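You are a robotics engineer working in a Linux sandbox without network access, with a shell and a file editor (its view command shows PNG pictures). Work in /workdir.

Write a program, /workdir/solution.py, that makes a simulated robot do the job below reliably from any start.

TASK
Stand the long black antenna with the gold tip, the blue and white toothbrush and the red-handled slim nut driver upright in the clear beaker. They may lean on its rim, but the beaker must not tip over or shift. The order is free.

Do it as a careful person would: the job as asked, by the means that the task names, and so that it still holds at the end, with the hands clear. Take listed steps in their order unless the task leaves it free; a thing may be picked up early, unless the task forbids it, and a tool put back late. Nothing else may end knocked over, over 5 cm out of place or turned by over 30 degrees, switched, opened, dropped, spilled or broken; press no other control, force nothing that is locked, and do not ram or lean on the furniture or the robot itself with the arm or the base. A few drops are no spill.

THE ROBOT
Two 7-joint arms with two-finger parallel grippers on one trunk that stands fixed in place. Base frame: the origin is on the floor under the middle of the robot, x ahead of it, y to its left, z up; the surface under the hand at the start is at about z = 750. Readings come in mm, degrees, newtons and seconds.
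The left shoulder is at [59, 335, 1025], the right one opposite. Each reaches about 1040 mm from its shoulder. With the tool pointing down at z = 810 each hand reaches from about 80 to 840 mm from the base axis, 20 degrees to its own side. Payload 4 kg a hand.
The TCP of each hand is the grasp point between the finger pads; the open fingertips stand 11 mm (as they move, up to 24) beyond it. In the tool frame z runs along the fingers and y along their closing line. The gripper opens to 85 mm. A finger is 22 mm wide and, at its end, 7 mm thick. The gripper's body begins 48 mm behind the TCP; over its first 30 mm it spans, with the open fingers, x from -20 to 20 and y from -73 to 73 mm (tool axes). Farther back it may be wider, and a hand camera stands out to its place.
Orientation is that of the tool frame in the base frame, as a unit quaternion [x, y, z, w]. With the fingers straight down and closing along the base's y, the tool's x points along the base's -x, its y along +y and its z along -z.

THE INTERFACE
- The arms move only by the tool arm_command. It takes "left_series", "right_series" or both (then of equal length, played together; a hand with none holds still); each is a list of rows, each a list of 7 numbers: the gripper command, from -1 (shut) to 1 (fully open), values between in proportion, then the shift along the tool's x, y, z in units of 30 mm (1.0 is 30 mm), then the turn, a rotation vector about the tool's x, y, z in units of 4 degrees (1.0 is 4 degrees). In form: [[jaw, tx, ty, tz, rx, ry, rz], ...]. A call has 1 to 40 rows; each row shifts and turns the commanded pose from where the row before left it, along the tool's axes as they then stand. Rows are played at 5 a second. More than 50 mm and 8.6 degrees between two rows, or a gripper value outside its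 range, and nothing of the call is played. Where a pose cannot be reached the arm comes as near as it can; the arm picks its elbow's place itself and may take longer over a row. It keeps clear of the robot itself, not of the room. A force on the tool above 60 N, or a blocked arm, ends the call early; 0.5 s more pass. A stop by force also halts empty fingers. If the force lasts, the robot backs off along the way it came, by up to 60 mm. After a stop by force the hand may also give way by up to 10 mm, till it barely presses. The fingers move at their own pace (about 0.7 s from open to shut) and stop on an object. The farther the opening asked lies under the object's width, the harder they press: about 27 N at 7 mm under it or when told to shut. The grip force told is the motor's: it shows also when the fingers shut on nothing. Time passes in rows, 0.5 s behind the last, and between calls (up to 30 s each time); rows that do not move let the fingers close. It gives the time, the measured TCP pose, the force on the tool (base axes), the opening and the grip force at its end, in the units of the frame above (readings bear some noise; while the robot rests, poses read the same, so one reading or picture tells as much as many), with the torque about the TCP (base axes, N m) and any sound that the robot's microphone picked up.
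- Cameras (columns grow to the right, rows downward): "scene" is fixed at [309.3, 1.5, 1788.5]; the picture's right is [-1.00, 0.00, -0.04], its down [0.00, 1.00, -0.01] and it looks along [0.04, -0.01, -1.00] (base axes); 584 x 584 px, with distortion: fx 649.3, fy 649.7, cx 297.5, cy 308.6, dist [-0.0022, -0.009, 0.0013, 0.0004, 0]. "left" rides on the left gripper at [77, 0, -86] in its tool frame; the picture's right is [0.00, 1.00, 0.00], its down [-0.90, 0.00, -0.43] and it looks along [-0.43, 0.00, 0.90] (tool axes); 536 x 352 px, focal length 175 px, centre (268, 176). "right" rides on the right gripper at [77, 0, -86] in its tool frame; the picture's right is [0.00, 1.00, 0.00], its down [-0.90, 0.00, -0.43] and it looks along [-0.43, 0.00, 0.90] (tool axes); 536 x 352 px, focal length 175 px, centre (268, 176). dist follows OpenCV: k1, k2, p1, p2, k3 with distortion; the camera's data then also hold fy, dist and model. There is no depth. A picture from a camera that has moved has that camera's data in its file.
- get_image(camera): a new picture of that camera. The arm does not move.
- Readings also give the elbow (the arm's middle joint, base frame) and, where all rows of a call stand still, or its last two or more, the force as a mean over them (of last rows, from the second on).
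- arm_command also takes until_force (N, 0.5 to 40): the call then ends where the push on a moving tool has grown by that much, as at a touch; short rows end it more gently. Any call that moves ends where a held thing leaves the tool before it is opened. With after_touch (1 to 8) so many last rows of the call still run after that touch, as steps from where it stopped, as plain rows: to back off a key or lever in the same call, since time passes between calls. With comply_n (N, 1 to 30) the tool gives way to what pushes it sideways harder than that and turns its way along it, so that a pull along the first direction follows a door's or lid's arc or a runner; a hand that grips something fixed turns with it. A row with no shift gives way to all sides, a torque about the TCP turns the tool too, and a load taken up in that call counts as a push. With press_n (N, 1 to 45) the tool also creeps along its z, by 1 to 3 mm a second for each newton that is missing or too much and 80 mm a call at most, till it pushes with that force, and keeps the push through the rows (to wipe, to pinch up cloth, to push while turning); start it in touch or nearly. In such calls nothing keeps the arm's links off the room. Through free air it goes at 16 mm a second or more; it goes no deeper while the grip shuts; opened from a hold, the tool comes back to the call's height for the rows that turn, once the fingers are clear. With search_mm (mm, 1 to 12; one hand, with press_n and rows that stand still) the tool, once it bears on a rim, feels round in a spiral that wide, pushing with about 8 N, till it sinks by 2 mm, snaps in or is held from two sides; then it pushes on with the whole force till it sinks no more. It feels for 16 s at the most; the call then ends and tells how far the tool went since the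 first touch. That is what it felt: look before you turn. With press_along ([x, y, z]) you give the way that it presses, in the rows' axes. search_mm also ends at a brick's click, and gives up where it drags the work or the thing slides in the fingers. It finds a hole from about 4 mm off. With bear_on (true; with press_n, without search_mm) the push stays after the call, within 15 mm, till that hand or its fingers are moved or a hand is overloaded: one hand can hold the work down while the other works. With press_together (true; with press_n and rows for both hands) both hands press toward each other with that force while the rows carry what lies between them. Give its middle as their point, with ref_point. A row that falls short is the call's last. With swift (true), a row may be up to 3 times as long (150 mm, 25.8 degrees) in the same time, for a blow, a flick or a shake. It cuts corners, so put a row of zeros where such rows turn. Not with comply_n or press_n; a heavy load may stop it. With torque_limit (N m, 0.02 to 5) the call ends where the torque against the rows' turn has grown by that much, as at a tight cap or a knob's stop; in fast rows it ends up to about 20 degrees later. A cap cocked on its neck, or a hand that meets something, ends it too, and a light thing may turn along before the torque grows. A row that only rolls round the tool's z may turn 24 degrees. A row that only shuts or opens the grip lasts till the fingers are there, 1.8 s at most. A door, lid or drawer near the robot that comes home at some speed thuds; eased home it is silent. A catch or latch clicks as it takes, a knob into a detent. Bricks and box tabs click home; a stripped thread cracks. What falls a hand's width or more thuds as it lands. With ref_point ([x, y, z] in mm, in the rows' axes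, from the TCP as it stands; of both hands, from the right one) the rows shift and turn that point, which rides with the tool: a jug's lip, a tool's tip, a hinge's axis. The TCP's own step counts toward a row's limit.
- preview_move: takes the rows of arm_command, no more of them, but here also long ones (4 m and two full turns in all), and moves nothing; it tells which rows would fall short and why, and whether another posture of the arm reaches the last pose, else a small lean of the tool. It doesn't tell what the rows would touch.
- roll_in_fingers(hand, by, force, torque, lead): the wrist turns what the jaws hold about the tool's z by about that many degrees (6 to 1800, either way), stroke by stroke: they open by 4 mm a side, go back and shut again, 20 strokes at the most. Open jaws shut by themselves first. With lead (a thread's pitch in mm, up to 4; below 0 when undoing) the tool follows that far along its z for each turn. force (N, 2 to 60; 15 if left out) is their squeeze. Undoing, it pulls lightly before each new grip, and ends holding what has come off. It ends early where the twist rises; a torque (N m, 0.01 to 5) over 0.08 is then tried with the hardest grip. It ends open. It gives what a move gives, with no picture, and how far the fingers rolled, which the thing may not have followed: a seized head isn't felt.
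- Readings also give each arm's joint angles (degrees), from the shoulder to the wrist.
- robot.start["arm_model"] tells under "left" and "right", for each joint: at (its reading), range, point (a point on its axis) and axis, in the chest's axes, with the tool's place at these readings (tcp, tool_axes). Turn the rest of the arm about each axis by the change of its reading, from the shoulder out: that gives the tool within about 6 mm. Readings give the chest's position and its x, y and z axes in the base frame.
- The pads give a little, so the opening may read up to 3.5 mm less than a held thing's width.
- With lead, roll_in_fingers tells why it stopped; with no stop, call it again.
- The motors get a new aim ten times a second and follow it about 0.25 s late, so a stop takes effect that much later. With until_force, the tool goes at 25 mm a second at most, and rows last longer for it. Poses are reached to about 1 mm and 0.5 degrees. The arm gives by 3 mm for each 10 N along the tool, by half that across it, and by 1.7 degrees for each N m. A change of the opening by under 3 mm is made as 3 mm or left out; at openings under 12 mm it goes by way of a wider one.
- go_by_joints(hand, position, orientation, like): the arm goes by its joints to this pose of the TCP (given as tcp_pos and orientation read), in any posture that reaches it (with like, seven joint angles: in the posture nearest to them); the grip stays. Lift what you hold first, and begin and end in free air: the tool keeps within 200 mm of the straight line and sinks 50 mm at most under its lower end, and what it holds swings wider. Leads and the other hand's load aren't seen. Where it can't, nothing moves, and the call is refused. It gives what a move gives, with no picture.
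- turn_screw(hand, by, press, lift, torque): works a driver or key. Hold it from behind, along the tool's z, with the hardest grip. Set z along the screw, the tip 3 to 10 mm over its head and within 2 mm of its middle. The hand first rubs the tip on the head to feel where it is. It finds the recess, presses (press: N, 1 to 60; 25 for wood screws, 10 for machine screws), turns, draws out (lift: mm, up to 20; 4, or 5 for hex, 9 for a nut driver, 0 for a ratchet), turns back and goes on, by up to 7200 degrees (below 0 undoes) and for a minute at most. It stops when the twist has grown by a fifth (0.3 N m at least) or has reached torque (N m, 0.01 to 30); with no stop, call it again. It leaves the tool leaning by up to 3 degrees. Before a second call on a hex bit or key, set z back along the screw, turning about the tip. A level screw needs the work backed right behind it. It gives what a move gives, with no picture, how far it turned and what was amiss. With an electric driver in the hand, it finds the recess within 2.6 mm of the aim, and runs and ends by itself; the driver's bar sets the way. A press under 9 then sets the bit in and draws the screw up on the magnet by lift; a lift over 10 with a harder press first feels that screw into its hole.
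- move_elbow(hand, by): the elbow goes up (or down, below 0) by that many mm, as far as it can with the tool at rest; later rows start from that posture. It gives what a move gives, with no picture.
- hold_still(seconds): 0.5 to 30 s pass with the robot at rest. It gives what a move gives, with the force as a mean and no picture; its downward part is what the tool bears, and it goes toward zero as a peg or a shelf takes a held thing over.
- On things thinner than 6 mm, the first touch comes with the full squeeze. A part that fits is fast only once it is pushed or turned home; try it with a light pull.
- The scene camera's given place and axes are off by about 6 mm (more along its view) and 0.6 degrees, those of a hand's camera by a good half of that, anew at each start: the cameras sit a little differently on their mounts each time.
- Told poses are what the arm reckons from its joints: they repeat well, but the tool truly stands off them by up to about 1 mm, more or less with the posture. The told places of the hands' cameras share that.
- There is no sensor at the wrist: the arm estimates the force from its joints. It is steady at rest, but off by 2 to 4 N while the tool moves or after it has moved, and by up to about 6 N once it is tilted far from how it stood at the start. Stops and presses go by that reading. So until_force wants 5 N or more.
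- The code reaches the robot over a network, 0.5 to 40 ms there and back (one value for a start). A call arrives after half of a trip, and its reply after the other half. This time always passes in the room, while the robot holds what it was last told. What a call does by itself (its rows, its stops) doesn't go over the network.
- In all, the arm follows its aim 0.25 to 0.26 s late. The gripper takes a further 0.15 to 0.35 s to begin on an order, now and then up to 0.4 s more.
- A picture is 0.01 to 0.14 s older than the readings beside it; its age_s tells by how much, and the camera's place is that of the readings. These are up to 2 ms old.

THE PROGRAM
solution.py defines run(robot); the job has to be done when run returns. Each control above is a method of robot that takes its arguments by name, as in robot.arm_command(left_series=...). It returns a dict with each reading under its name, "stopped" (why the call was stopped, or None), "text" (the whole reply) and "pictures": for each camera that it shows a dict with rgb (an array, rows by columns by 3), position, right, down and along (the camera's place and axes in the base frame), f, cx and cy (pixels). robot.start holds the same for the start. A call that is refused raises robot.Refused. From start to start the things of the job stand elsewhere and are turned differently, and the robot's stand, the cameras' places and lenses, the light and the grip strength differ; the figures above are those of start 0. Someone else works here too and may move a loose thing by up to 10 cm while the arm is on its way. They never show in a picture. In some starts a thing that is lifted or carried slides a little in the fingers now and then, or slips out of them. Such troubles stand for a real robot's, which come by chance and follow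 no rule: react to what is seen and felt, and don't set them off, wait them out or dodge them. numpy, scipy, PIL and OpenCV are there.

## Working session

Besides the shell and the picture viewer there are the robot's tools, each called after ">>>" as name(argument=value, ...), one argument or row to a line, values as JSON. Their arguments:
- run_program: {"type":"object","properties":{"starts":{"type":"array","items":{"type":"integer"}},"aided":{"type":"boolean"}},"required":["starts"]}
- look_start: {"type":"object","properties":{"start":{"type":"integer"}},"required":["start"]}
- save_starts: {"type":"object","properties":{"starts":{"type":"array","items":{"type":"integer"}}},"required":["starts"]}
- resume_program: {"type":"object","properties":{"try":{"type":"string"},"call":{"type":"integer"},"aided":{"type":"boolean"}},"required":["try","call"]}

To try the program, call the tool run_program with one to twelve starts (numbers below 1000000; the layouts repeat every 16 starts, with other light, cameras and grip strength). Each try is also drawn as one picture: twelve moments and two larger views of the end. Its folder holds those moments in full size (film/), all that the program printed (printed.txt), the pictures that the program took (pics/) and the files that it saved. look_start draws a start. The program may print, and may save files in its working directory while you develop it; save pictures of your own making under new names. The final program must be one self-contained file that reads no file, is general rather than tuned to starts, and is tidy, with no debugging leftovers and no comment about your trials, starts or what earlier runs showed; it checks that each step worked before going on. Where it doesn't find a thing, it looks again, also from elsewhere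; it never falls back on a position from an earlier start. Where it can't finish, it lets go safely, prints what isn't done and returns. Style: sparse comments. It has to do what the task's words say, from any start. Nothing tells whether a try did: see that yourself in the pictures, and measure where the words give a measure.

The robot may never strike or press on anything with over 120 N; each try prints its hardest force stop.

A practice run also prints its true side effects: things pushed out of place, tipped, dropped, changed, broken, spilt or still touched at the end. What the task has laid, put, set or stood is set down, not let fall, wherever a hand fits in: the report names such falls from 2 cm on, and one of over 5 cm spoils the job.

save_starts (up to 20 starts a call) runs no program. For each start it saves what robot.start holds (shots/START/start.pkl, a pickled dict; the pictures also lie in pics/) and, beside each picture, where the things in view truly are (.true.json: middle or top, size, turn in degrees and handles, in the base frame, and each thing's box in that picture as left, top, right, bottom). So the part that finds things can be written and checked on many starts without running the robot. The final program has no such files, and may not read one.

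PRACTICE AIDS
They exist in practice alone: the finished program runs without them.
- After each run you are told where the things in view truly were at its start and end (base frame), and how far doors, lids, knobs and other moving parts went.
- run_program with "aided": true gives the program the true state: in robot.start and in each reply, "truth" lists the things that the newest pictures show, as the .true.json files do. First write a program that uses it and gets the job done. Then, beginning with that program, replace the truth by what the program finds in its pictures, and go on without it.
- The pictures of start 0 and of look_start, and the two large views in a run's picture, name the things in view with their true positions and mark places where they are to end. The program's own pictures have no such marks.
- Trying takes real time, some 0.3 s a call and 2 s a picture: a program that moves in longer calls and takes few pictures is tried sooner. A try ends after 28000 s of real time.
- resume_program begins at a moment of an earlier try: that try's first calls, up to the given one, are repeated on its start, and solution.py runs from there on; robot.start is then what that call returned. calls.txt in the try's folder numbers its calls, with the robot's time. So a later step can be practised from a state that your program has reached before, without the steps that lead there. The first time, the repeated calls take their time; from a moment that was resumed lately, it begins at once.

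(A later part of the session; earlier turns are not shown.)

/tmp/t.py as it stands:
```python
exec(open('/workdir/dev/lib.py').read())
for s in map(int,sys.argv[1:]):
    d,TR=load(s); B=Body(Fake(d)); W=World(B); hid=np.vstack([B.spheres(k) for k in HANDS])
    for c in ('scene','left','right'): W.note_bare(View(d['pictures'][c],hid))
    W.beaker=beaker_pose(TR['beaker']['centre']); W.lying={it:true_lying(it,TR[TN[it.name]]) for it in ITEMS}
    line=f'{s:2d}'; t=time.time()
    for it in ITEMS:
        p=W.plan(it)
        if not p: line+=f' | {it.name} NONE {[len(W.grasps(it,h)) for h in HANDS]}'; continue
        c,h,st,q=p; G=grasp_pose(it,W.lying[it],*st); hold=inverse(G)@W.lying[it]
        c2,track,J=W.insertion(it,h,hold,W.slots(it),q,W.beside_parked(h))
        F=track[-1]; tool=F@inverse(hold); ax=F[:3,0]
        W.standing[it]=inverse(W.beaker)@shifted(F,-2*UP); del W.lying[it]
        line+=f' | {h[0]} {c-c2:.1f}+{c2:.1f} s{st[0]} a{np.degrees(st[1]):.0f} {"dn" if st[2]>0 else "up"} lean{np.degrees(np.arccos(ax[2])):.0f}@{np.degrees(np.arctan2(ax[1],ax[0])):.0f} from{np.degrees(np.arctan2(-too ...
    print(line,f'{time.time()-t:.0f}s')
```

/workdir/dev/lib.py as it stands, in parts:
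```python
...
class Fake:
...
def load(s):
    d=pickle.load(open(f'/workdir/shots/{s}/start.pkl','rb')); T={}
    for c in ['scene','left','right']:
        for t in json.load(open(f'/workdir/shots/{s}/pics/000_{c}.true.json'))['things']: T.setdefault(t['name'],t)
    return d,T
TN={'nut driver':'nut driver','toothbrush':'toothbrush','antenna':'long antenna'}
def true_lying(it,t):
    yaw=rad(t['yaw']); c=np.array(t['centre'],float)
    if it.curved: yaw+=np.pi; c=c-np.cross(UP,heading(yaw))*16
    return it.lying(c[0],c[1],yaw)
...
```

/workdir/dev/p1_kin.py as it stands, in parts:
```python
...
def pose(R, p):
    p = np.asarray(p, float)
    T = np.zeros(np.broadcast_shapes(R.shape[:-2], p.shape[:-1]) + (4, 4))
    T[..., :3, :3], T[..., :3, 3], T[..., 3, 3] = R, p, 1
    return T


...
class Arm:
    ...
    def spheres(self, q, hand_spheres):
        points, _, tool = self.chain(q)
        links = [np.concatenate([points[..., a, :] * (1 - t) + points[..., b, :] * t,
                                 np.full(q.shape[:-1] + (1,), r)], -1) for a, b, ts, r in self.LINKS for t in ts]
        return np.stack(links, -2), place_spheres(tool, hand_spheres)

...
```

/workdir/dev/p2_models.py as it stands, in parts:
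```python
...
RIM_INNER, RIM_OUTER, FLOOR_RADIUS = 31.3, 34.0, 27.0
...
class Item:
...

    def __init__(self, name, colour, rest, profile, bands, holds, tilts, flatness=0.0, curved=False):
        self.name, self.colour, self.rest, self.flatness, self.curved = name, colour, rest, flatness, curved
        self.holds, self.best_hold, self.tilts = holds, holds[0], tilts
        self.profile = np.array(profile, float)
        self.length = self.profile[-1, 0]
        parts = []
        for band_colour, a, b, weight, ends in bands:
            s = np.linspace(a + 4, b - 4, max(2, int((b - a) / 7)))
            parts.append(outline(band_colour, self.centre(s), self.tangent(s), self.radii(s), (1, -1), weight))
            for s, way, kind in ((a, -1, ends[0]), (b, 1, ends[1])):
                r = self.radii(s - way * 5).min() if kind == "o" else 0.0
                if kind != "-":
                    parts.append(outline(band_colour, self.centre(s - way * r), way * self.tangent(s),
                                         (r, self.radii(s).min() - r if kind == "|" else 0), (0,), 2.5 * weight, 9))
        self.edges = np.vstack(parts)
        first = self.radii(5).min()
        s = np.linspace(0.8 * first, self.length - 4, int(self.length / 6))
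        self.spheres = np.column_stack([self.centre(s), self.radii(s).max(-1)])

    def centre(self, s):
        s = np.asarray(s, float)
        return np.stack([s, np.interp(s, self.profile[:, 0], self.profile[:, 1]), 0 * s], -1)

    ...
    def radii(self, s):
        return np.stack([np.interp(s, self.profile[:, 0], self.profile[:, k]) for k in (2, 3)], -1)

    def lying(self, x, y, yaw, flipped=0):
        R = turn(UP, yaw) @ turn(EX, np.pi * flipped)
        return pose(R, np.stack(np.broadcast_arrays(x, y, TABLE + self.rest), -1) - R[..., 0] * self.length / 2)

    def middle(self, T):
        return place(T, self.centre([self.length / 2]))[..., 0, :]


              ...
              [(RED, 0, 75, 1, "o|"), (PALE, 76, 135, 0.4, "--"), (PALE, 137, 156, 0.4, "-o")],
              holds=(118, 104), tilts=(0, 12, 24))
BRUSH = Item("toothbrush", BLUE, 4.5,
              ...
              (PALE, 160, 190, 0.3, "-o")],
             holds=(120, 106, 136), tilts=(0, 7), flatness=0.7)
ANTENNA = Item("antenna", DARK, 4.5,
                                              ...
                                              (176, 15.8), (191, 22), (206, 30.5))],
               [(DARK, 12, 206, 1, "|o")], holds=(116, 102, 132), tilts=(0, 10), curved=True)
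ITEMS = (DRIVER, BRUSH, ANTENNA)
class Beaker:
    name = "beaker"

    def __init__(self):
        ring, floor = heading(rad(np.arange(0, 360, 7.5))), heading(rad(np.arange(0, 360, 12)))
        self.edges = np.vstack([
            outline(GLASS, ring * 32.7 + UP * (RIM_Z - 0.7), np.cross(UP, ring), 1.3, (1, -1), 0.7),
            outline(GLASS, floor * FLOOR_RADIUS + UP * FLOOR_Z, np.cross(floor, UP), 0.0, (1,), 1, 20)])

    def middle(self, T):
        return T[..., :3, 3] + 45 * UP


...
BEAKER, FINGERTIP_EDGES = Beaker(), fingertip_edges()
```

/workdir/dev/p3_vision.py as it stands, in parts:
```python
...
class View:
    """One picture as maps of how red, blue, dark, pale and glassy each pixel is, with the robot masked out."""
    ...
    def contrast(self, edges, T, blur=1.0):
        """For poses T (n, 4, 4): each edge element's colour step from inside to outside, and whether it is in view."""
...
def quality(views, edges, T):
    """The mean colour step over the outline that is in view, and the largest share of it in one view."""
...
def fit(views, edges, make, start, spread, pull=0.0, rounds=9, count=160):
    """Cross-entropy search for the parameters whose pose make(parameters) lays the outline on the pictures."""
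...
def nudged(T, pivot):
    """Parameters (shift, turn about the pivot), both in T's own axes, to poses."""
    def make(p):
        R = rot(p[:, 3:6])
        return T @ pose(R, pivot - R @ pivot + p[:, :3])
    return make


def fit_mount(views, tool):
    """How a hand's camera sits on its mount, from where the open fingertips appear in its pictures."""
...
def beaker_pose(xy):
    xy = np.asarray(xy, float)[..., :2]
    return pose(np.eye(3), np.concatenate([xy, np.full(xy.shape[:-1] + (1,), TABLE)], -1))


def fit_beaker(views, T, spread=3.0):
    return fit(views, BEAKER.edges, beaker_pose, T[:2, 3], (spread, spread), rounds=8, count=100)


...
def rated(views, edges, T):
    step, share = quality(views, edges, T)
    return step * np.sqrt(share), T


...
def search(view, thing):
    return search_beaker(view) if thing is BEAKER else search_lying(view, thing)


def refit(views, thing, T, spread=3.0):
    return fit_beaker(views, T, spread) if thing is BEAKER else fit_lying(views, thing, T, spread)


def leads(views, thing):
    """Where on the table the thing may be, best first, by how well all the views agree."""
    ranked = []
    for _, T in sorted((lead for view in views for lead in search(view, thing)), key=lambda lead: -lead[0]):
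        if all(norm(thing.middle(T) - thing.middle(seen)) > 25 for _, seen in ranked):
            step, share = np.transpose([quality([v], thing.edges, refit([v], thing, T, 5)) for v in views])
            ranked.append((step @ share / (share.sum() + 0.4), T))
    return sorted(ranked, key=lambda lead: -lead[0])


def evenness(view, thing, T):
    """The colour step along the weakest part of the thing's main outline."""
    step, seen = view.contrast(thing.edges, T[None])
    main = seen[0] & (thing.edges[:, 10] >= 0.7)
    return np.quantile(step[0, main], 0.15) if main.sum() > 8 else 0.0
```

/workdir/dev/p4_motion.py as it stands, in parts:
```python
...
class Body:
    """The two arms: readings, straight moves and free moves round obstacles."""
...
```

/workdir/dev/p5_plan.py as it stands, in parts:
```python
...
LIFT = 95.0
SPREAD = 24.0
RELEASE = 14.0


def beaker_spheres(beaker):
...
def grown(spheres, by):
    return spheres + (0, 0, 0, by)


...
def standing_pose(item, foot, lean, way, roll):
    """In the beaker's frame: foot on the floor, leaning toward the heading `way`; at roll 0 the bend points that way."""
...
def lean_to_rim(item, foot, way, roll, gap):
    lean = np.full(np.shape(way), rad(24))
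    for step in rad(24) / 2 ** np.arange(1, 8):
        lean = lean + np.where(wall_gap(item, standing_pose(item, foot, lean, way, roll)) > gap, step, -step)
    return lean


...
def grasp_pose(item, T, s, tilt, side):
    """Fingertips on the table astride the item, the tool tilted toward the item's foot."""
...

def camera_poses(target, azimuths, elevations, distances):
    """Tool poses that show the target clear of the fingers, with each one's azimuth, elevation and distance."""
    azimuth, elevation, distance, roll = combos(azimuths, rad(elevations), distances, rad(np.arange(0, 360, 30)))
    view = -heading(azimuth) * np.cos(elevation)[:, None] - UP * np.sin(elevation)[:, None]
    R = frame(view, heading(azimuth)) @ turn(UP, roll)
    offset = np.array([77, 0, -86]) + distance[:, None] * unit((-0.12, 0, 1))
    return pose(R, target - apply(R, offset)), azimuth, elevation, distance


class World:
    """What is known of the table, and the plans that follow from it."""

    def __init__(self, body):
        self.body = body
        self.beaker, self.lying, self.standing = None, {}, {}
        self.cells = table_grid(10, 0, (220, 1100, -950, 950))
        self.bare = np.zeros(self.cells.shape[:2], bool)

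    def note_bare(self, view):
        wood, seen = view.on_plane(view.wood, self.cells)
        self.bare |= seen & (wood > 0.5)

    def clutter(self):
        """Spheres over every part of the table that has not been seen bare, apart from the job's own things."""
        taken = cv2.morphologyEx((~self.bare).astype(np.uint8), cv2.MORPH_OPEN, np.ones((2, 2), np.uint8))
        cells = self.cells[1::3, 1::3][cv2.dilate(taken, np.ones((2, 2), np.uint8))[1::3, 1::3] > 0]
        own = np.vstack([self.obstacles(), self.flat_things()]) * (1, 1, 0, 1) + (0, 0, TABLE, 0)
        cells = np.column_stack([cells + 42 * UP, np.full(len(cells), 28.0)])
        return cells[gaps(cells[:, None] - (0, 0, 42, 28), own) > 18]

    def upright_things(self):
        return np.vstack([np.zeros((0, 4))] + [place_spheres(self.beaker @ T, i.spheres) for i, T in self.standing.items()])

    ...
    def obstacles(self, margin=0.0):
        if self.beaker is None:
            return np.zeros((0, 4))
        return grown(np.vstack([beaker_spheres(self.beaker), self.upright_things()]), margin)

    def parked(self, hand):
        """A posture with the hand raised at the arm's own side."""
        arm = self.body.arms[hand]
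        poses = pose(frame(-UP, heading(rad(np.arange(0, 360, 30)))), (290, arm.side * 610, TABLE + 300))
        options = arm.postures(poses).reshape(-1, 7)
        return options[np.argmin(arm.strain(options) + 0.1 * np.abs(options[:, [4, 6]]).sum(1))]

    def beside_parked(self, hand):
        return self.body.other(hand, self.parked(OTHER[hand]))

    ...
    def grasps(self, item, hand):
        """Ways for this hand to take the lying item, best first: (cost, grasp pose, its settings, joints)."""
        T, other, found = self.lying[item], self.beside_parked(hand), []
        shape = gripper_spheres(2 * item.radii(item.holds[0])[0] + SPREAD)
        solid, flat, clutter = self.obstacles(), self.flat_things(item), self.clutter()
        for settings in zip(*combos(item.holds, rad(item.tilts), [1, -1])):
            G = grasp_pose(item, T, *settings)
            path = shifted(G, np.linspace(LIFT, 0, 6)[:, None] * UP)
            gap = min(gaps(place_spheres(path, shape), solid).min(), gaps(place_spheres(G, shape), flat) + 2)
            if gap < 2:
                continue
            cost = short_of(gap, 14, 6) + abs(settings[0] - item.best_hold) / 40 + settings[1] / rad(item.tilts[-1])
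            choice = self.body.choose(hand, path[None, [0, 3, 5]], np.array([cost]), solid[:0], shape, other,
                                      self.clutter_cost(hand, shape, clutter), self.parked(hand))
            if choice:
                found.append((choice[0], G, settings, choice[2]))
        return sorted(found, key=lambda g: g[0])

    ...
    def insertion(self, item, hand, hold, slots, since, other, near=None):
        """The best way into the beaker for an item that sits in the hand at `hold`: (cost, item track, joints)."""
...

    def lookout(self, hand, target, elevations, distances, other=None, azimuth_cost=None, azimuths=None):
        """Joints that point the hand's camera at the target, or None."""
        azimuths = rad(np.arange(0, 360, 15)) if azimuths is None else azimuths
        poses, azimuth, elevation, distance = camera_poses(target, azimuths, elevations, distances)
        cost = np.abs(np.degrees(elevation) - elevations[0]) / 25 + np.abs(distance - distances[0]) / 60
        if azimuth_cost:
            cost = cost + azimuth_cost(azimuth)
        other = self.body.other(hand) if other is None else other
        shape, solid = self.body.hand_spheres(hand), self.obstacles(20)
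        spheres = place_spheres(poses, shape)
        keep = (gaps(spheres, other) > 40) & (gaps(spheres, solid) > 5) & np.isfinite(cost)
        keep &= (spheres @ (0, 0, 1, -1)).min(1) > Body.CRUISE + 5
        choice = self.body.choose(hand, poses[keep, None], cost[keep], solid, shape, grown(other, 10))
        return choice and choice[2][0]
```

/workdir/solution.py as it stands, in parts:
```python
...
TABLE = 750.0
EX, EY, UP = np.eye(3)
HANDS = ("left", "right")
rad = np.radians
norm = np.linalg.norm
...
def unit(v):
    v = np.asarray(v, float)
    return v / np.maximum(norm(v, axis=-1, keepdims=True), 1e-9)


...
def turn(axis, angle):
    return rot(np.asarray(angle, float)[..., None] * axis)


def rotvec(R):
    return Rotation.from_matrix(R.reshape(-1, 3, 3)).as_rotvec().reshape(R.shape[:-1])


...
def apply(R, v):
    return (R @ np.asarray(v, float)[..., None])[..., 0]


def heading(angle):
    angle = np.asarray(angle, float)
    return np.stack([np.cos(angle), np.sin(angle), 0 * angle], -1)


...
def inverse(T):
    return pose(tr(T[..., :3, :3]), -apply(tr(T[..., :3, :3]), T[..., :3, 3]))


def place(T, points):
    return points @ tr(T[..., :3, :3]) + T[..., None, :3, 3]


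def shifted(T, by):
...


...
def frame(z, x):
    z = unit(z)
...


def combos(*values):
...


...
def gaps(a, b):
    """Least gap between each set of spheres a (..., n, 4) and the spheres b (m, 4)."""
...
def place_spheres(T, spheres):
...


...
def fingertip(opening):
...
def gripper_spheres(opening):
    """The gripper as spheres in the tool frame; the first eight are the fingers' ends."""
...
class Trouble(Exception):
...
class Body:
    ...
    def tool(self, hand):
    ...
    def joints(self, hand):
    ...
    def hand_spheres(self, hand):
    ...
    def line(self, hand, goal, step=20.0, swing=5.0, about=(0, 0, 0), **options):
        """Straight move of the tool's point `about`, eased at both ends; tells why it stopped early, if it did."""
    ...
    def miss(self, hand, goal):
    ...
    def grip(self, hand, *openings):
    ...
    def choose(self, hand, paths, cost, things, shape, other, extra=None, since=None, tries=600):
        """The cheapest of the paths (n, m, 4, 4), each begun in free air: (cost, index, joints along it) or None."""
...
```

```bash
cd /workdir; python - <<'E'
p='dev/p3_vision.py'; s=open(p).read()
s=s.replace('''        if all(norm(thing.middle(T) - thing.middle(seen)) > 25 for _, seen in ranked):
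''','''        T = refit(views, thing, T, 5)
        if all(norm(thing.middle(T) - thing.middle(seen)) > 25 for _, seen in ranked):
''')
open(p,'w').write(s)
E
cat > /tmp/t3.py <<'E'
exec(open('/workdir/dev/lib.py').read())
out=[]
for s in map(int,sys.argv[1:]):
    d,TR=load(s); B=Body(Fake(d))
    for sh in pickle.load(open(f'/workdir/runs/006_start{s}/shots.pkl','rb'))[::2]+[None]:
        if sh is None: break
        B.reading=sh['reading']; h=sh['cam']
        V=View(sh['pic'],np.vstack([B.spheres(h)[15:],B.spheres(OTHER[h])]))
        for th in (BEAKER,)+ITEMS:
            true=beaker_pose(TR['beaker']['centre']) if th is BEAKER else true_lying(th,TR[TN[th.name]])
            for r,T in search(V,th):
                q,shr=quality([V],th.edges,T)
                dist=norm(th.middle(T)-V.pose[:3,3])
                out.append((th.name,norm(th.middle(T)-th.middle(true)),q,shr,evenness(V,th,T),dist,s,sh['tag']))
pickle.dump(out,open(f'/tmp/o{sys.argv[1]}.pkl','wb'))
E
export OMP_NUM_THREADS=1; (python /tmp/t3.py 2 4 5 & python /tmp/t3.py 9 10 15; wait); python - <<'E'
import pickle
o=pickle.load(open('/tmp/o2.pkl','rb'))+pickle.load(open('/tmp/o9.pkl','rb'))
for n in ('beaker','nut driver','toothbrush','antenna'):
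    a=[x for x in o if x[0]==n and x[5]<420 and x[3]>0.7]
    t=sorted([x for x in a if x[1]<20],key=lambda x:x[2]); f=sorted([x for x in a if x[1]>=20],key=lambda x:-x[2])
    print(n,len(t),len(f))
    print('  true',' '.join(f'{x[2]:.2f}/{x[4]:.2f}@{x[5]:.0f}' for x in t[:14]))
    print('  false',' '.join(f'{x[2]:.2f}/{x[4]:.2f}@{x[5]:.0f}e{x[1]:.0f}' for x in f[:12]))
E
```

```text
beaker 36 62
  true 0.43/0.16@237 0.45/0.12@240 0.47/0.13@234 0.47/0.22@239 0.49/0.19@237 0.50/0.22@235 0.52/0.30@234 0.53/0.26@330 0.54/0.26@260 0.57/0.23@231 0.57/0.32@204 0.58/0.32@236 0.62/0.19@207 0.62/0.11@237
  false 0.34/-0.09@340e248 0.34/-0.09@342e251 0.32/-0.07@398e204 0.29/-0.07@387e205 0.28/-0.02@388e207 0.27/-0.03@313e237 0.27/-0.03@283e174 0.26/-0.02@376e174 0.26/-0.19@270e156 0.26/-0.08@264e161 0.26/-0.04@266e153 0.25/-0.07@413e621
nut driver 33 21
  true 0.35/0.23@384 0.35/0.23@384 0.50/0.34@368 0.50/0.34@368 0.50/0.28@400 0.50/0.28@400 0.51/0.38@237 0.51/0.38@237 0.52/0.19@322 0.53/0.18@322 0.55/0.49@312 0.55/0.49@312 0.56/0.28@312 0.56/0.28@312
  false 0.15/0.00@380e649 0.14/0.01@384e745 0.13/-0.00@404e703 0.12/-0.03@338e615 0.12/0.02@354e723 0.12/0.02@340e724 0.11/-0.00@246e110 0.10/0.00@352e619 0.10/0.01@281e336 0.10/-0.00@330e597 0.09/0.01@282e338 0.09/0.00@222e540
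toothbrush 54 35
  true 0.18/0.00@220 0.18/0.00@302 0.20/0.00@259 0.22/0.00@335 0.23/0.00@397 0.26/0.00@332 0.26/0.00@335 0.28/0.00@347 0.39/0.01@311 0.39/0.01@311 0.52/0.32@375 0.52/0.49@217 0.52/0.31@375 0.52/0.50@217
  false 0.29/0.00@219e24 0.23/0.00@340e21 0.22/0.00@376e329 0.20/0.00@220e25 0.20/0.00@223e35 0.19/0.01@399e331 0.19/0.00@313e28 0.17/0.00@221e201 0.16/0.02@357e438 0.16/0.02@357e438 0.15/0.00@382e470 0.15/0.00@220e192
antenna 11 52
  true 0.53/0.17@349 0.68/0.64@357 0.70/0.70@311 0.70/0.53@279 0.70/0.57@218 0.72/0.56@330 0.74/0.64@243 0.74/0.68@333 0.76/0.67@403 0.77/0.73@337 0.82/0.76@219
  false 0.72/0.63@346e28 0.60/0.47@406e63 0.56/0.21@235e29 0.52/0.00@344e40 0.52/0.00@223e50 0.50/0.00@256e38 0.49/0.00@263e45 0.46/0.00@317e57 0.42/0.00@223e60 0.39/0.00@380e416 0.37/0.00@355e493 0.37/0.00@329e708
```

```bash
cd /workdir; python - <<'E'
p='dev/p3_vision.py'; s=open(p).read()
s+='''

def scores(views, edges, T, blur):
    total = 0
    for view in views:
        step, seen = view.contrast(edges, T, blur)
        total = total + np.where(seen, step, 0.1) @ edges[:, 10]
    return total


def fit_held(views, item, T, pivot, wide=False):
    """The pose of an item between the pads: it may have slid along them, or turned about their closing line."""
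    spread = (3, 1, 2, 0.15 if item.curved else 0.01, 0.04, 0.015)
    make = nudged(T, pivot)
    guesses = [T]
    if wide:
        along, out, pitch = combos(np.arange(-70, 71, 7), np.arange(-12, 13, 4), rad(np.arange(-90, 91, 3)))
        tries = make(np.column_stack([along * np.cos(pitch), 0 * out, out - along * np.sin(pitch), 0 * out, pitch, 0 * out]))
        guesses += list(tries[np.argsort(-scores(views, item.edges, tries, 2.0))[:40:8]])
    found = []
    for guess in guesses:
        at = place(inverse(guess) @ T, pivot[None])[0]
        found.append(rated(views, item.edges, fit(views, item.edges, nudged(guess, at), np.zeros(6), spread, 0.004, 12, 240)))
    return max(found, key=lambda f: f[0])


def fit_standing(views, item, beaker, guess=None):
    """The pose of an item that stands in the beaker, near a guess or anywhere in it, as (rating, pose in the beaker)."""
    def make(p):
        return beaker @ standing_pose(item, p[:, :2], np.hypot(p[:, 2], p[:, 3]), np.arctan2(p[:, 3], p[:, 2]), p[:, 4])

    if guess is None:
        x, y, way = combos(*[np.arange(-21, 22, 7.0)] * 2, rad(np.arange(0, 360, 6)))
        inside = np.hypot(x, y) < FLOOR_RADIUS - 3
        foot, way = np.column_stack([x, y])[inside], way[inside]
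        lean = lean_to_rim(item, foot, way, 0 * way, 0)
        rolls = rad(np.arange(0, 360, 45)) if item.curved else [np.pi / 2]
        tries = [np.column_stack([foot, heading(way)[:, :2] * lean[:, None], 0 * way + roll]) for roll in rolls]
        order = np.argsort(-np.concatenate([scores(views, item.edges, make(p), 2.0) for p in tries]))
        starts = np.vstack(tries)[order[:24:4]]
    else:
        axis = guess[:3, 0]
        lean, way = np.arccos(axis[2]), np.arctan2(axis[1], axis[0])
        foot = place(guess, item.spheres[:1, :3])[0, :2]
        side = standing_pose(item, foot, lean, way, 0.0)[:3, :3].T @ guess[:3, 1]
        starts = [np.r_[foot, heading(way)[:2] * lean, np.arctan2(side[2], side[1])]]
    spread = (3, 3, 0.04, 0.04, 0.3 if item.curved else 0.1)
    rating, T = max((rated(views, item.edges, fit(views, item.edges, make, p, spread, 0.001, 12, 240)) for p in starts),
                    key=lambda f: f[0])
    return rating, inverse(beaker) @ T
'''
open(p,'w').write(s)

p='dev/p2_models.py'; s=open(p).read()
s=s.replace("def __init__(self, name, colour, rest, profile, bands, holds, tilts, flatness=0.0, curved=False):","def __init__(self, name, colour, rest, profile, bands, holds, tilts, clear, flatness=0.0, curved=False):")
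s=s.replace("self.holds, self.best_hold, self.tilts = holds, holds[0], tilts","self.holds, self.best_hold, self.tilts, self.clear = holds, holds[0], tilts, clear")
s=s.replace("tilts=(0, 12, 24))","tilts=(0, 12, 24), clear=(0.36, 0.12))")
s=s.replace("tilts=(0, 7), flatness=0.7)","tilts=(0, 7), clear=(0.36, 0.12), flatness=0.7)")
s=s.replace("tilts=(0, 10), curved=True)","tilts=(0, 10), clear=(0.5, 0.3), curved=True)")
s=s.replace('''    name = "beaker"
''','''    name, clear = "beaker", (0.35, 0.03)
''')
open(p,'w').write(s)

p='dev/p5_plan.py'; s=open(p).read()
s=s.replace('''        self.bare = np.zeros(self.cells.shape[:2], bool)
''','''        self.bare = np.zeros(self.cells.shape[:2], bool)
        self.parked = {hand: self.side_posture(hand) for hand in HANDS}
''')
s=s.replace("    def parked(self, hand):","    def side_posture(self, hand):")
s=s.replace("self.parked(OTHER[hand])","self.parked[OTHER[hand]]").replace("self.parked(hand)","self.parked[hand]")
s=s.replace('''    def clutter(self):''','''    def bareness(self, points):
        index = np.round((points[..., :2] - self.cells[0, 0, :2]) / 10).astype(int)
        i, j = np.moveaxis(np.clip(index, 0, np.array(self.bare.shape) - 1), -1, 0)
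        return self.bare[i, j] & (i == index[..., 0]) & (j == index[..., 1])

    def clutter(self):''')
a=s.index("    def lookout(")
s=s[:a]+'''    def lookout(self, hand, target, elevations, distances, other=None, eye_cost=None):
        """Joints that point the hand's camera at the target, or None."""
        poses, elevation, distance = camera_poses(target, elevations, distances)
        cost = np.abs(np.degrees(elevation) - elevations[0]) / 25 + np.abs(distance - distances[0]) / 60
        if eye_cost:
            cost = cost + eye_cost(place(poses, CAMERA[None])[:, 0])
        other = self.body.other(hand) if other is None else other
        shape, solid = self.body.hand_spheres(hand), self.obstacles(20)
        spheres = place_spheres(poses, shape)
        keep = (gaps(spheres, other) > 40) & (gaps(spheres, solid) > 5) & np.isfinite(cost)
        keep &= (spheres @ (0, 0, 1, -1)).min(1) > Body.CRUISE + 5
        choice = self.body.choose(hand, poses[keep, None], cost[keep], solid, shape, grown(other, 10))
        return choice and choice[2][0]

    def sight_cost(self, points, hidden):
        """For camera places: how much of the points is behind the spheres, or has no bare table behind it."""
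        def cost(eyes):
            eyes, index = np.unique(eyes.round(1), axis=0, return_inverse=True)
            rays = points - eyes[:, None]
            t = np.linspace(0.1, 0.95, 12)[:, None]
            probes = np.concatenate([eyes[:, None, None] + rays[:, :, None] * t, np.zeros(rays.shape[:2] + t.shape)], -1)
            covered = gaps(probes, hidden) < 3
            behind = eyes[:, None] + rays * (TABLE - eyes[:, None, 2:]) / np.minimum(rays[..., 2:], -1)
            return (5 * covered.mean(1) + 2.5 * (1 - self.bareness(behind).mean(1)))[index.ravel()]
        return cost
'''
a=s.index("def camera_poses("); b=s.index("class World:")
s=s[:a]+'''def camera_poses(target, elevations, distances):
    """Tool poses that show the target clear of the fingers, with each one's elevation and distance."""
    azimuth, elevation, distance, roll = combos(rad(np.arange(0, 360, 15)), rad(elevations), distances,
                                                rad(np.arange(0, 360, 30)))
    view = -heading(azimuth) * np.cos(elevation)[:, None] - UP * np.sin(elevation)[:, None]
    R = frame(view, heading(azimuth)) @ turn(UP, roll)
    sight = unit((-0.12, 0, 1))
    R = R @ frame(sight, EX).T
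    return pose(R, target - apply(R, CAMERA + distance[:, None] * sight)), elevation, distance


'''+s[b:]
s=s.replace("RELEASE = 14.0\n","RELEASE = 14.0\nCAMERA = np.array([77.0, 0, -86])\n")
open(p,'w').write(s)
E
cat > dev/p6_job.py <<'E'


# ---------------------------------------------------------------- the job

class Job:
    SWEEP = [(400, -80), (400, 220), (400, -380), (650, 200), (650, -150), (450, 480), (620, -480)]

    def __init__(self, robot):
        self.robot, self.body = robot, Body(robot)
        self.world = World(self.body)
        self.mounts = {camera: np.eye(4) for camera in HANDS + ("scene",)}
        self.finger_views = {hand: [] for hand in HANDS}
        self.held = None

    # Looking

    def look(self, camera, picture=None):
        body, hidden = self.body, []
        picture = picture or self.robot.get_image(camera=camera)["pictures"][camera]
        for hand in HANDS:
            links, gripper = body.arms[hand].spheres(body.joints(hand), gripper_spheres(min(body.width(hand), 85)))
            hidden += [gripper] if hand == camera else [links, gripper]
        view = View(picture, np.vstack(hidden), self.mounts[camera])
        if camera in HANDS and body.width(camera) > 84 and len(self.finger_views[camera]) < 8:
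            self.finger_views[camera].append(view)
            mount, sharpness = fit_mount(self.finger_views[camera], body.tool(camera))
            if sharpness > 0.6:
                self.mounts[camera], view.pose = mount, view.told @ mount
        self.world.note_bare(view)
        return view

    def travel(self, hand, q, keep_on=lambda: True):
        self.body.travel(hand, q, self.world.obstacles(12), keep_on)

    def park(self, hand):
        if np.abs(self.body.joints(hand) - self.world.parked[hand]).max() > rad(5):
            self.travel(hand, self.world.parked[hand])

    def nearer_first(self, target):
        return sorted(HANDS, key=lambda hand: -self.body.arms[hand].side * target[1])

    def inspect(self, target, elevations=(90, 70, 55), distances=(215, 270, 340), hands=None, eye_cost=None):
        for hand in hands or self.nearer_first(target):
            q = self.world.lookout(hand, target, elevations, distances, self.world.beside_parked(hand), eye_cost)
            if q is not None:
                self.park(OTHER[hand])
                self.travel(hand, q)
                return self.look(hand)
        return None

    def overviews(self, views):
        if views:
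            yield views
        for hand in HANDS:
            self.park(hand)
        yield [self.look(camera) for camera in self.mounts]
        for x, y in self.SWEEP:
            view = self.inspect(np.array([x, y, TABLE]), distances=(330, 280, 380))
            if view:
                yield [view]

    def recognise(self, view, thing, near=None):
        """The thing's pose if this close view shows it beyond doubt."""
        guesses = [T for _, T in search(view, thing)] if near is None else [refit([view], thing, near, 4)]
        rating, T = max((rated([view], thing.edges, T) for T in guesses), key=lambda f: f[0])
        return T if rating > thing.clear[0] and evenness(view, thing, T) > thing.clear[1] else None

    def locate(self, thing, views=()):
        dismissed = []
        for group in self.overviews(views):
            for rating, T in leads(group, thing)[:3]:
                place_ = thing.middle(T)
                if rating < thing.clear[0] / 2 or any(norm(place_ - p) < 30 for p in dismissed):
                    continue
                for _ in range(2):
                    view = self.inspect(place_)
                    T = view and self.recognise(view, thing)
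                    if T is None:
                        break
                    if norm(thing.middle(T) - place_) < 60:
                        return T, view
                    place_ = thing.middle(T)
                dismissed.append(place_)
        raise Trouble(f"the {thing.name} was not found")

    def find_beaker(self, views=()):
        world = self.world
        world.beaker, top = self.locate(BEAKER, views)
        sides = [self.inspect(BEAKER.middle(world.beaker), (55, 70), hands=[hand]) for hand in HANDS]
        world.beaker = fit_beaker([top] + [view for view in sides if view], world.beaker)

    # Taking an item

    def holding(self):
        item, hand, _, _ = self.held
        return 2 < self.body.width(hand) < 2 * item.radii(np.arange(item.length)).max() + 3

    def let_go(self, opening=85.0):
        hand = self.held[1]
        self.body.grip(hand, opening)
        self.held, self.body.load[hand] = None, np.zeros((0, 4))

    def rise(self, hand, height=LIFT + 25):
        T = self.body.tool(hand)
        if T[2, 3] < TABLE + height - 5:
            self.body.line(hand, shifted(T, (TABLE + height - T[2, 3]) * UP))

    def pick(self, item, hand, settings, q):
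        """Takes the item; False where it is not where it was, or the fingers come up without it."""
        body, world = self.body, self.world
        self.park(OTHER[hand])
        self.travel(hand, q)
        opening = 2 * item.radii(settings[0])[0] + SPREAD
        for height, tolerance in ((35, 15), (10, 6)):
            view, expected = self.look(hand), world.lying[item]
            T = self.recognise(view, item, expected)
            if T is None or norm(place(T, item.spheres[:, :3]) - place(expected, item.spheres[:, :3]), axis=1).max() > tolerance:
                del world.lying[item]
                self.rise(hand)
                body.grip(hand, 85)
                world.lying[item] = self.locate(item, [self.look(hand)])[0]
                return False
            world.lying[item] = T
            G = grasp_pose(item, T, *settings)
            if body.opening[hand] != opening:
                body.grip(hand, opening)
            if body.line(hand, shifted(G, height * UP), step=15) or body.miss(hand, shifted(G, height * UP)) > 4:
                raise Trouble(f"the {hand} hand did not get down to the {item.name}")
        if body.line(hand, shifted(G, -1.5 * UP), step=1.5, until_force=6):
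            body.line(hand, shifted(body.tool(hand), 0.5 * UP))
        body.grip(hand, 0)
        G = body.tool(hand)
        hold = inverse(G) @ T
        hold = shifted(hold, -EY * place(hold, item.centre([settings[0]]))[0, 1])
        self.held = item, hand, hold, G
        body.load[hand] = grown(place_spheres(hold, item.spheres[::2]), 3)
        del world.lying[item]
        if self.holding():
            body.line(hand, shifted(G, 15 * UP), step=6)
            self.rise(hand)
        if not self.holding():
            self.let_go(opening)
            self.rise(hand)
            body.grip(hand, 85)
        return self.held is not None

    def put_back(self):
        item, hand, hold, G = self.held
        body, world = self.body, self.world
        if self.holding():
            path = shifted(G, np.array([[LIFT + 20], [0]]) * UP)
            choice = body.choose(hand, path[None], np.zeros(1), world.obstacles(), body.hand_spheres(hand)[:-len(body.load[hand])], world.beside_parked(hand))
            if choice:
                self.park(OTHER[hand])
                self.travel(hand, choice[2][0])
                body.line(hand, shifted(G, UP), step=5, until_force=15)
        self.let_go(body.width(hand) + SPREAD)
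        self.rise(hand)
        body.grip(hand, 85)

    # Standing it in the beaker

    def watch(self, item, hand, hold, track, joints):
        """Brings the free hand's camera to where it sees the held item and the beaker from the side."""
        body, world = self.body, self.world
        holder = np.vstack([body.other(OTHER[hand], q) for q in joints])
        tools = np.array([body.tool(hand), track[-1] @ inverse(hold)])
        points = place(tools @ hold, item.spheres[::3, :3]).reshape(-1, 3)
        hidden = np.vstack([place_spheres(tools, gripper_spheres(8)[8:]).reshape(-1, 4), world.upright_things()])
        sight = world.sight_cost(points, hidden)
        target = points.mean(0) - 25 * UP

        def cost(eyes):
            return sight(eyes) + 3 * (1 - np.abs(unit((eyes - target) * (1, 1, 0)) @ tools[1, :3, 1]))

        q = world.lookout(OTHER[hand], target, (42, 30, 55), (270, 320, 380), holder, cost)
        if q is not None:
            self.travel(OTHER[hand], q)

    def check_hold(self):
        """Looks at the held item and the beaker with both hands' cameras and updates where they are."""
        item, hand, hold, G = self.held
        body, world = self.body, self.world
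        views = [self.look(camera) for camera in HANDS]
        pivot = place(inverse(hold), np.array([[0, 0, fingertip(8.0) - item.rest]]))[0] * EX
        pivot = item.centre(pivot[0])
        rating, T = fit_held(views, item, body.tool(hand) @ hold, pivot)
        if rating < item.clear[0]:
            rating, T = fit_held(views, item, body.tool(hand) @ hold, pivot, wide=True)
        hold = inverse(body.tool(hand)) @ T
        self.held = item, hand, hold, G
        body.load[hand] = grown(place_spheres(hold, item.spheres[::2]), 3)
        beaker = fit_beaker(views, world.beaker, 2)
        if quality(views, BEAKER.edges, beaker)[0] > 0.25:
            world.beaker = beaker_pose((beaker[:2, 3] + world.beaker[:2, 3]) / 2)
        return hold

    def insert(self):
        """Stands the held item in the beaker; False where it left the fingers before."""
        item, hand, hold, _ = self.held
        body, world = self.body, self.world
        slots = world.slots(item)
        for _ in range(3):
            way = world.insertion(item, hand, hold, slots, body.joints(hand), world.beside_parked(hand))
            if not way:
                break
            self.park(OTHER[hand])
            self.travel(hand, way[2][0], self.holding)
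            if not self.holding():
                return False
            self.watch(item, hand, hold, *way[1:])
            if not self.holding():
                return False
            hold = self.check_hold()
            way = world.insertion(item, hand, hold, slots, body.joints(hand), body.other(hand), body.tool(hand))
            if way:
                break
        if not way:
            raise Trouble(f"no way into the beaker for the {item.name}")
        track = inverse(world.beaker) @ way[1]
        for stage, step in ((0, 20), (2, 12), (4, 8), (5, 2)):
            if stage in (4, 5):
                hold = self.check_hold()
            goal = world.beaker @ track[stage] @ inverse(hold)
            stopped = body.line(hand, goal, step, step / 2 + 0.5, hold[:3, 3])
            if not self.holding():
                return False
            if stopped:
                raise Trouble(f"the {item.name} met something: {stopped}")
        self.check_hold()
        width = body.width(hand)
        body.grip(hand, width + 4, width + 9, width + RELEASE)
        self.held, body.load[hand] = None, np.zeros((0, 4))
        world.standing[item] = shifted(track[5], -2 * UP)
        body.line(hand, body.tool(hand) @ pose(np.eye(3), -50 * UP), step=8)
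        body.grip(hand, 85)
        self.check_beaker([self.look(camera) for camera in HANDS])
        return True

    def check_beaker(self, views):
        world = self.world
        world.beaker = fit_beaker(views, world.beaker, 2)
        for item, T in list(world.standing.items()):
            rating, T = fit_standing(views, item, world.beaker, T)
            if rating < item.clear[0]:
                rating, T = max((rating, T), fit_standing(views, item, world.beaker), key=lambda f: f[0])
            world.standing[item] = T

    def stand(self, item):
        world = self.world
        if item not in world.lying:
            world.lying[item] = self.locate(item)[0]
        plan = world.plan(item)
        if not plan:
            raise Trouble(f"no way to take the {item.name}")
        if self.pick(item, *plan[1:]) and not self.insert():
            self.let_go()

    def work(self):
        world = self.world
        views = [self.look(camera, self.robot.start["pictures"][camera]) for camera in self.mounts]
        self.find_beaker(views)
        for item in ITEMS:
            world.lying[item] = self.locate(item, views)[0]
        for item in ITEMS:
            for _ in range(5):
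                if item not in world.standing:
                    self.stand(item)
        for hand in HANDS:
            self.park(hand)


def run(robot):
    Job(robot).work()
E
cat > dev/z_log.py <<'E'


# ---- dev logging
import time as _time, pickle as _pickle, traceback as _tb, functools as _ft
np.set_printoptions(precision=1, suppress=True, linewidth=170)
_S = dict(clock=0, truth={}, n=0, rec=[])
_TN = {'nut driver': 'nut driver', 'toothbrush': 'toothbrush', 'antenna': 'long antenna', 'beaker': 'beaker'}
def _p(*a): print(f"[{_S['clock']:5.0f}]", *a)
def _tru(name):
    t = _S['truth'].get(_TN[name])
    return '' if not t else f"true c{t['centre']} yaw{t['yaw']} tilt{t['tilt']} z{t['foot_top_z']}"
class _R:
    def __init__(s, r):
        s.r, s.start, s.Refused = r, r.start, r.Refused
        for t in r.start.get('truth') or []: _S['truth'][t['name']] = t
    def __getattr__(s, n):
        f = getattr(s.r, n)
        def g(**k):
            r = f(**k); _S['n'] += 1
            _S['clock'] = r.get('clock', _S['clock'])
            for t in r.get('truth') or []: _S['truth'][t['name']] = t
            if r.get('stopped') or r.get('sound'): _p('  STOP', _S['n'], n, r.get('stopped'), '|', r.get('sound'))
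            extra = [l for l in r['text'].split('\n') if ':' not in l[:24] and l.strip()]
            if extra and n != 'get_image': _p('  TEXT', _S['n'], extra)
            if n == 'get_image': r['pictures'][k['camera']]['n'] = _S['n']
            return r
        return g
def _wrap(owner, name, show):
    f = getattr(owner, name) if owner else globals()[name]
    @_ft.wraps(f)
    def g(*a, **k):
        t = _time.process_time(); r = f(*a, **k)
        m = show(r, *a, **k)
        if m is not None: _p(name, m, f"({_time.process_time() - t:.1f}s #{_S['n']})")
        return r
    setattr(owner, name, g) if owner else globals().__setitem__(name, g)
def _rec(tag, views, things):
    _S['rec'].append((tag, _S['n'], [(v.picture.get('n', 0), v.picture, v.pose, np.packbits(v.visible)) for v in views], [(t.name, T) for t, T in things]))
def _desc(item, T):
    ax = T[:3, 0]
    return f"foot{T[:3,3]} lean{np.degrees(np.arccos(ax[2])):.1f}@{np.degrees(np.arctan2(ax[1],ax[0])):.0f}"
def _s_recog(r, job, view, thing, near=None):
    if r is None:
        _rec('norecog', [view], [] if near is None else [(thing, near)]); return f"{thing.name} NONE {_tru(thing.name)}"
    _rec('recog', [view], [(thing, r)])
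    return f"{thing.name} {thing.middle(r)} yaw{np.degrees(np.arctan2(r[1,0],r[0,0])):.0f} q{rated([view],thing.edges,r)[0]:.2f} e{evenness(view,thing,r):.2f} {_tru(thing.name)}"
def _s_held(r, views, item, T, pivot, wide=False):
    d = inverse(T) @ r[1]; _rec('held', views, [(item, r[1]), (BEAKER, _S['job'].world.beaker)])
    return f"{item.name} wide={wide} q{r[0]:.2f} {[round(quality([v],item.edges,r[1])[0],2) for v in views]} d{place(d,pivot[None])[0]-pivot} r{np.degrees(rotvec(d[:3,:3]))} mid{item.middle(r[1])} {_desc(item, r[1])} {_tru(item.name)}"
def _s_stand(r, views, item, beaker, guess=None):
    _rec('stand', views, [(item, beaker @ r[1]), (BEAKER, beaker)])
    return f"{item.name} global={guess is None} q{r[0]:.2f} mid{item.middle(beaker@r[1])} {_desc(item, r[1])} {_tru(item.name)}"
_wrap(Job, 'recognise', _s_recog)
_wrap(None, 'fit_held', _s_held)
_wrap(None, 'fit_standing', _s_stand)
_wrap(Job, 'check_hold', lambda r, j: f"beaker {j.world.beaker[:2,3]} w{j.body.width(j.held[1])} {_tru('beaker')}")
_wrap(Job, 'check_beaker', lambda r, j, *a: f"beaker {j.world.beaker[:2,3]} {_tru('beaker')}")
_wrap(Job, 'find_beaker', lambda r, j, *a: f"beaker {j.world.beaker[:2,3]} {_tru('beaker')} mounts {[j.mounts[h][:3,3] for h in HANDS]}")
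_wrap(Job, 'pick', lambda r, j, it, h, *a: f"{it.name} {r} w{j.body.width(h)}" + (f" z{j.held[3][2,3]-TABLE:.1f}" if j.held else ''))
_wrap(Job, 'insert', lambda r, j: f"{r}")
_wrap(World, 'plan', lambda r, w, it, *a: f"{it.name} {r and (round(r[0],1), r[1], r[2][0], round(np.degrees(r[2][1])), r[2][2])}")
_wrap(World, 'insertion', lambda r, w, it, h, hold, sl, since, other, near=None: None if not _S['job'].held else f"near={near is not None} " + (f"{r[0]:.1f} {_desc(it, inverse(w.beaker)@r[1][-1])}" if r else 'NONE'))
_run = run
_init = Job.__init__
def _i(s, r): _S['job'] = s; _init(s, r)
Job.__init__ = _i
def run(robot):
    try: _run(_R(robot))
    except Exception: print(_tb.format_exc())
    _p('end calls', _S['n'], 'cpu', round(_time.process_time()))
    _pickle.dump(_S['rec'], open('rec.pkl', 'wb'))
E
cat > build.sh <<'E'
#!/bin/bash
cd /workdir
cat dev/p[0-9]_*.py > solution.py
if [ "$1" != final ]; then cat dev/z_log.py >> solution.py; fi
python -m pyflakes solution.py 2>/dev/null; python -c "import ast;ast.parse(open('solution.py').read())"
E
chmod +x build.sh; ./build.sh; export OMP_NUM_THREADS=1; python /tmp/t.py 1 2
```

```text
 1 | l 0.4+0.4 s118 a0 dn lean12@-105 from75 b78 | r 0.4+2.3 s120 a0 up lean10@45 from-45 b90 | l 1.6+2.2 s116 a10 dn lean12@120 from-153 b81 16s
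 2 | r 0.4+0.4 s118 a0 up lean12@75 from-74 b80 | r 0.4+1.4 s120 a0 up lean10@-135 from-60 b93 | l 0.7+4.3 s132 a0 up lean10@-15 from45 b95 12s
```

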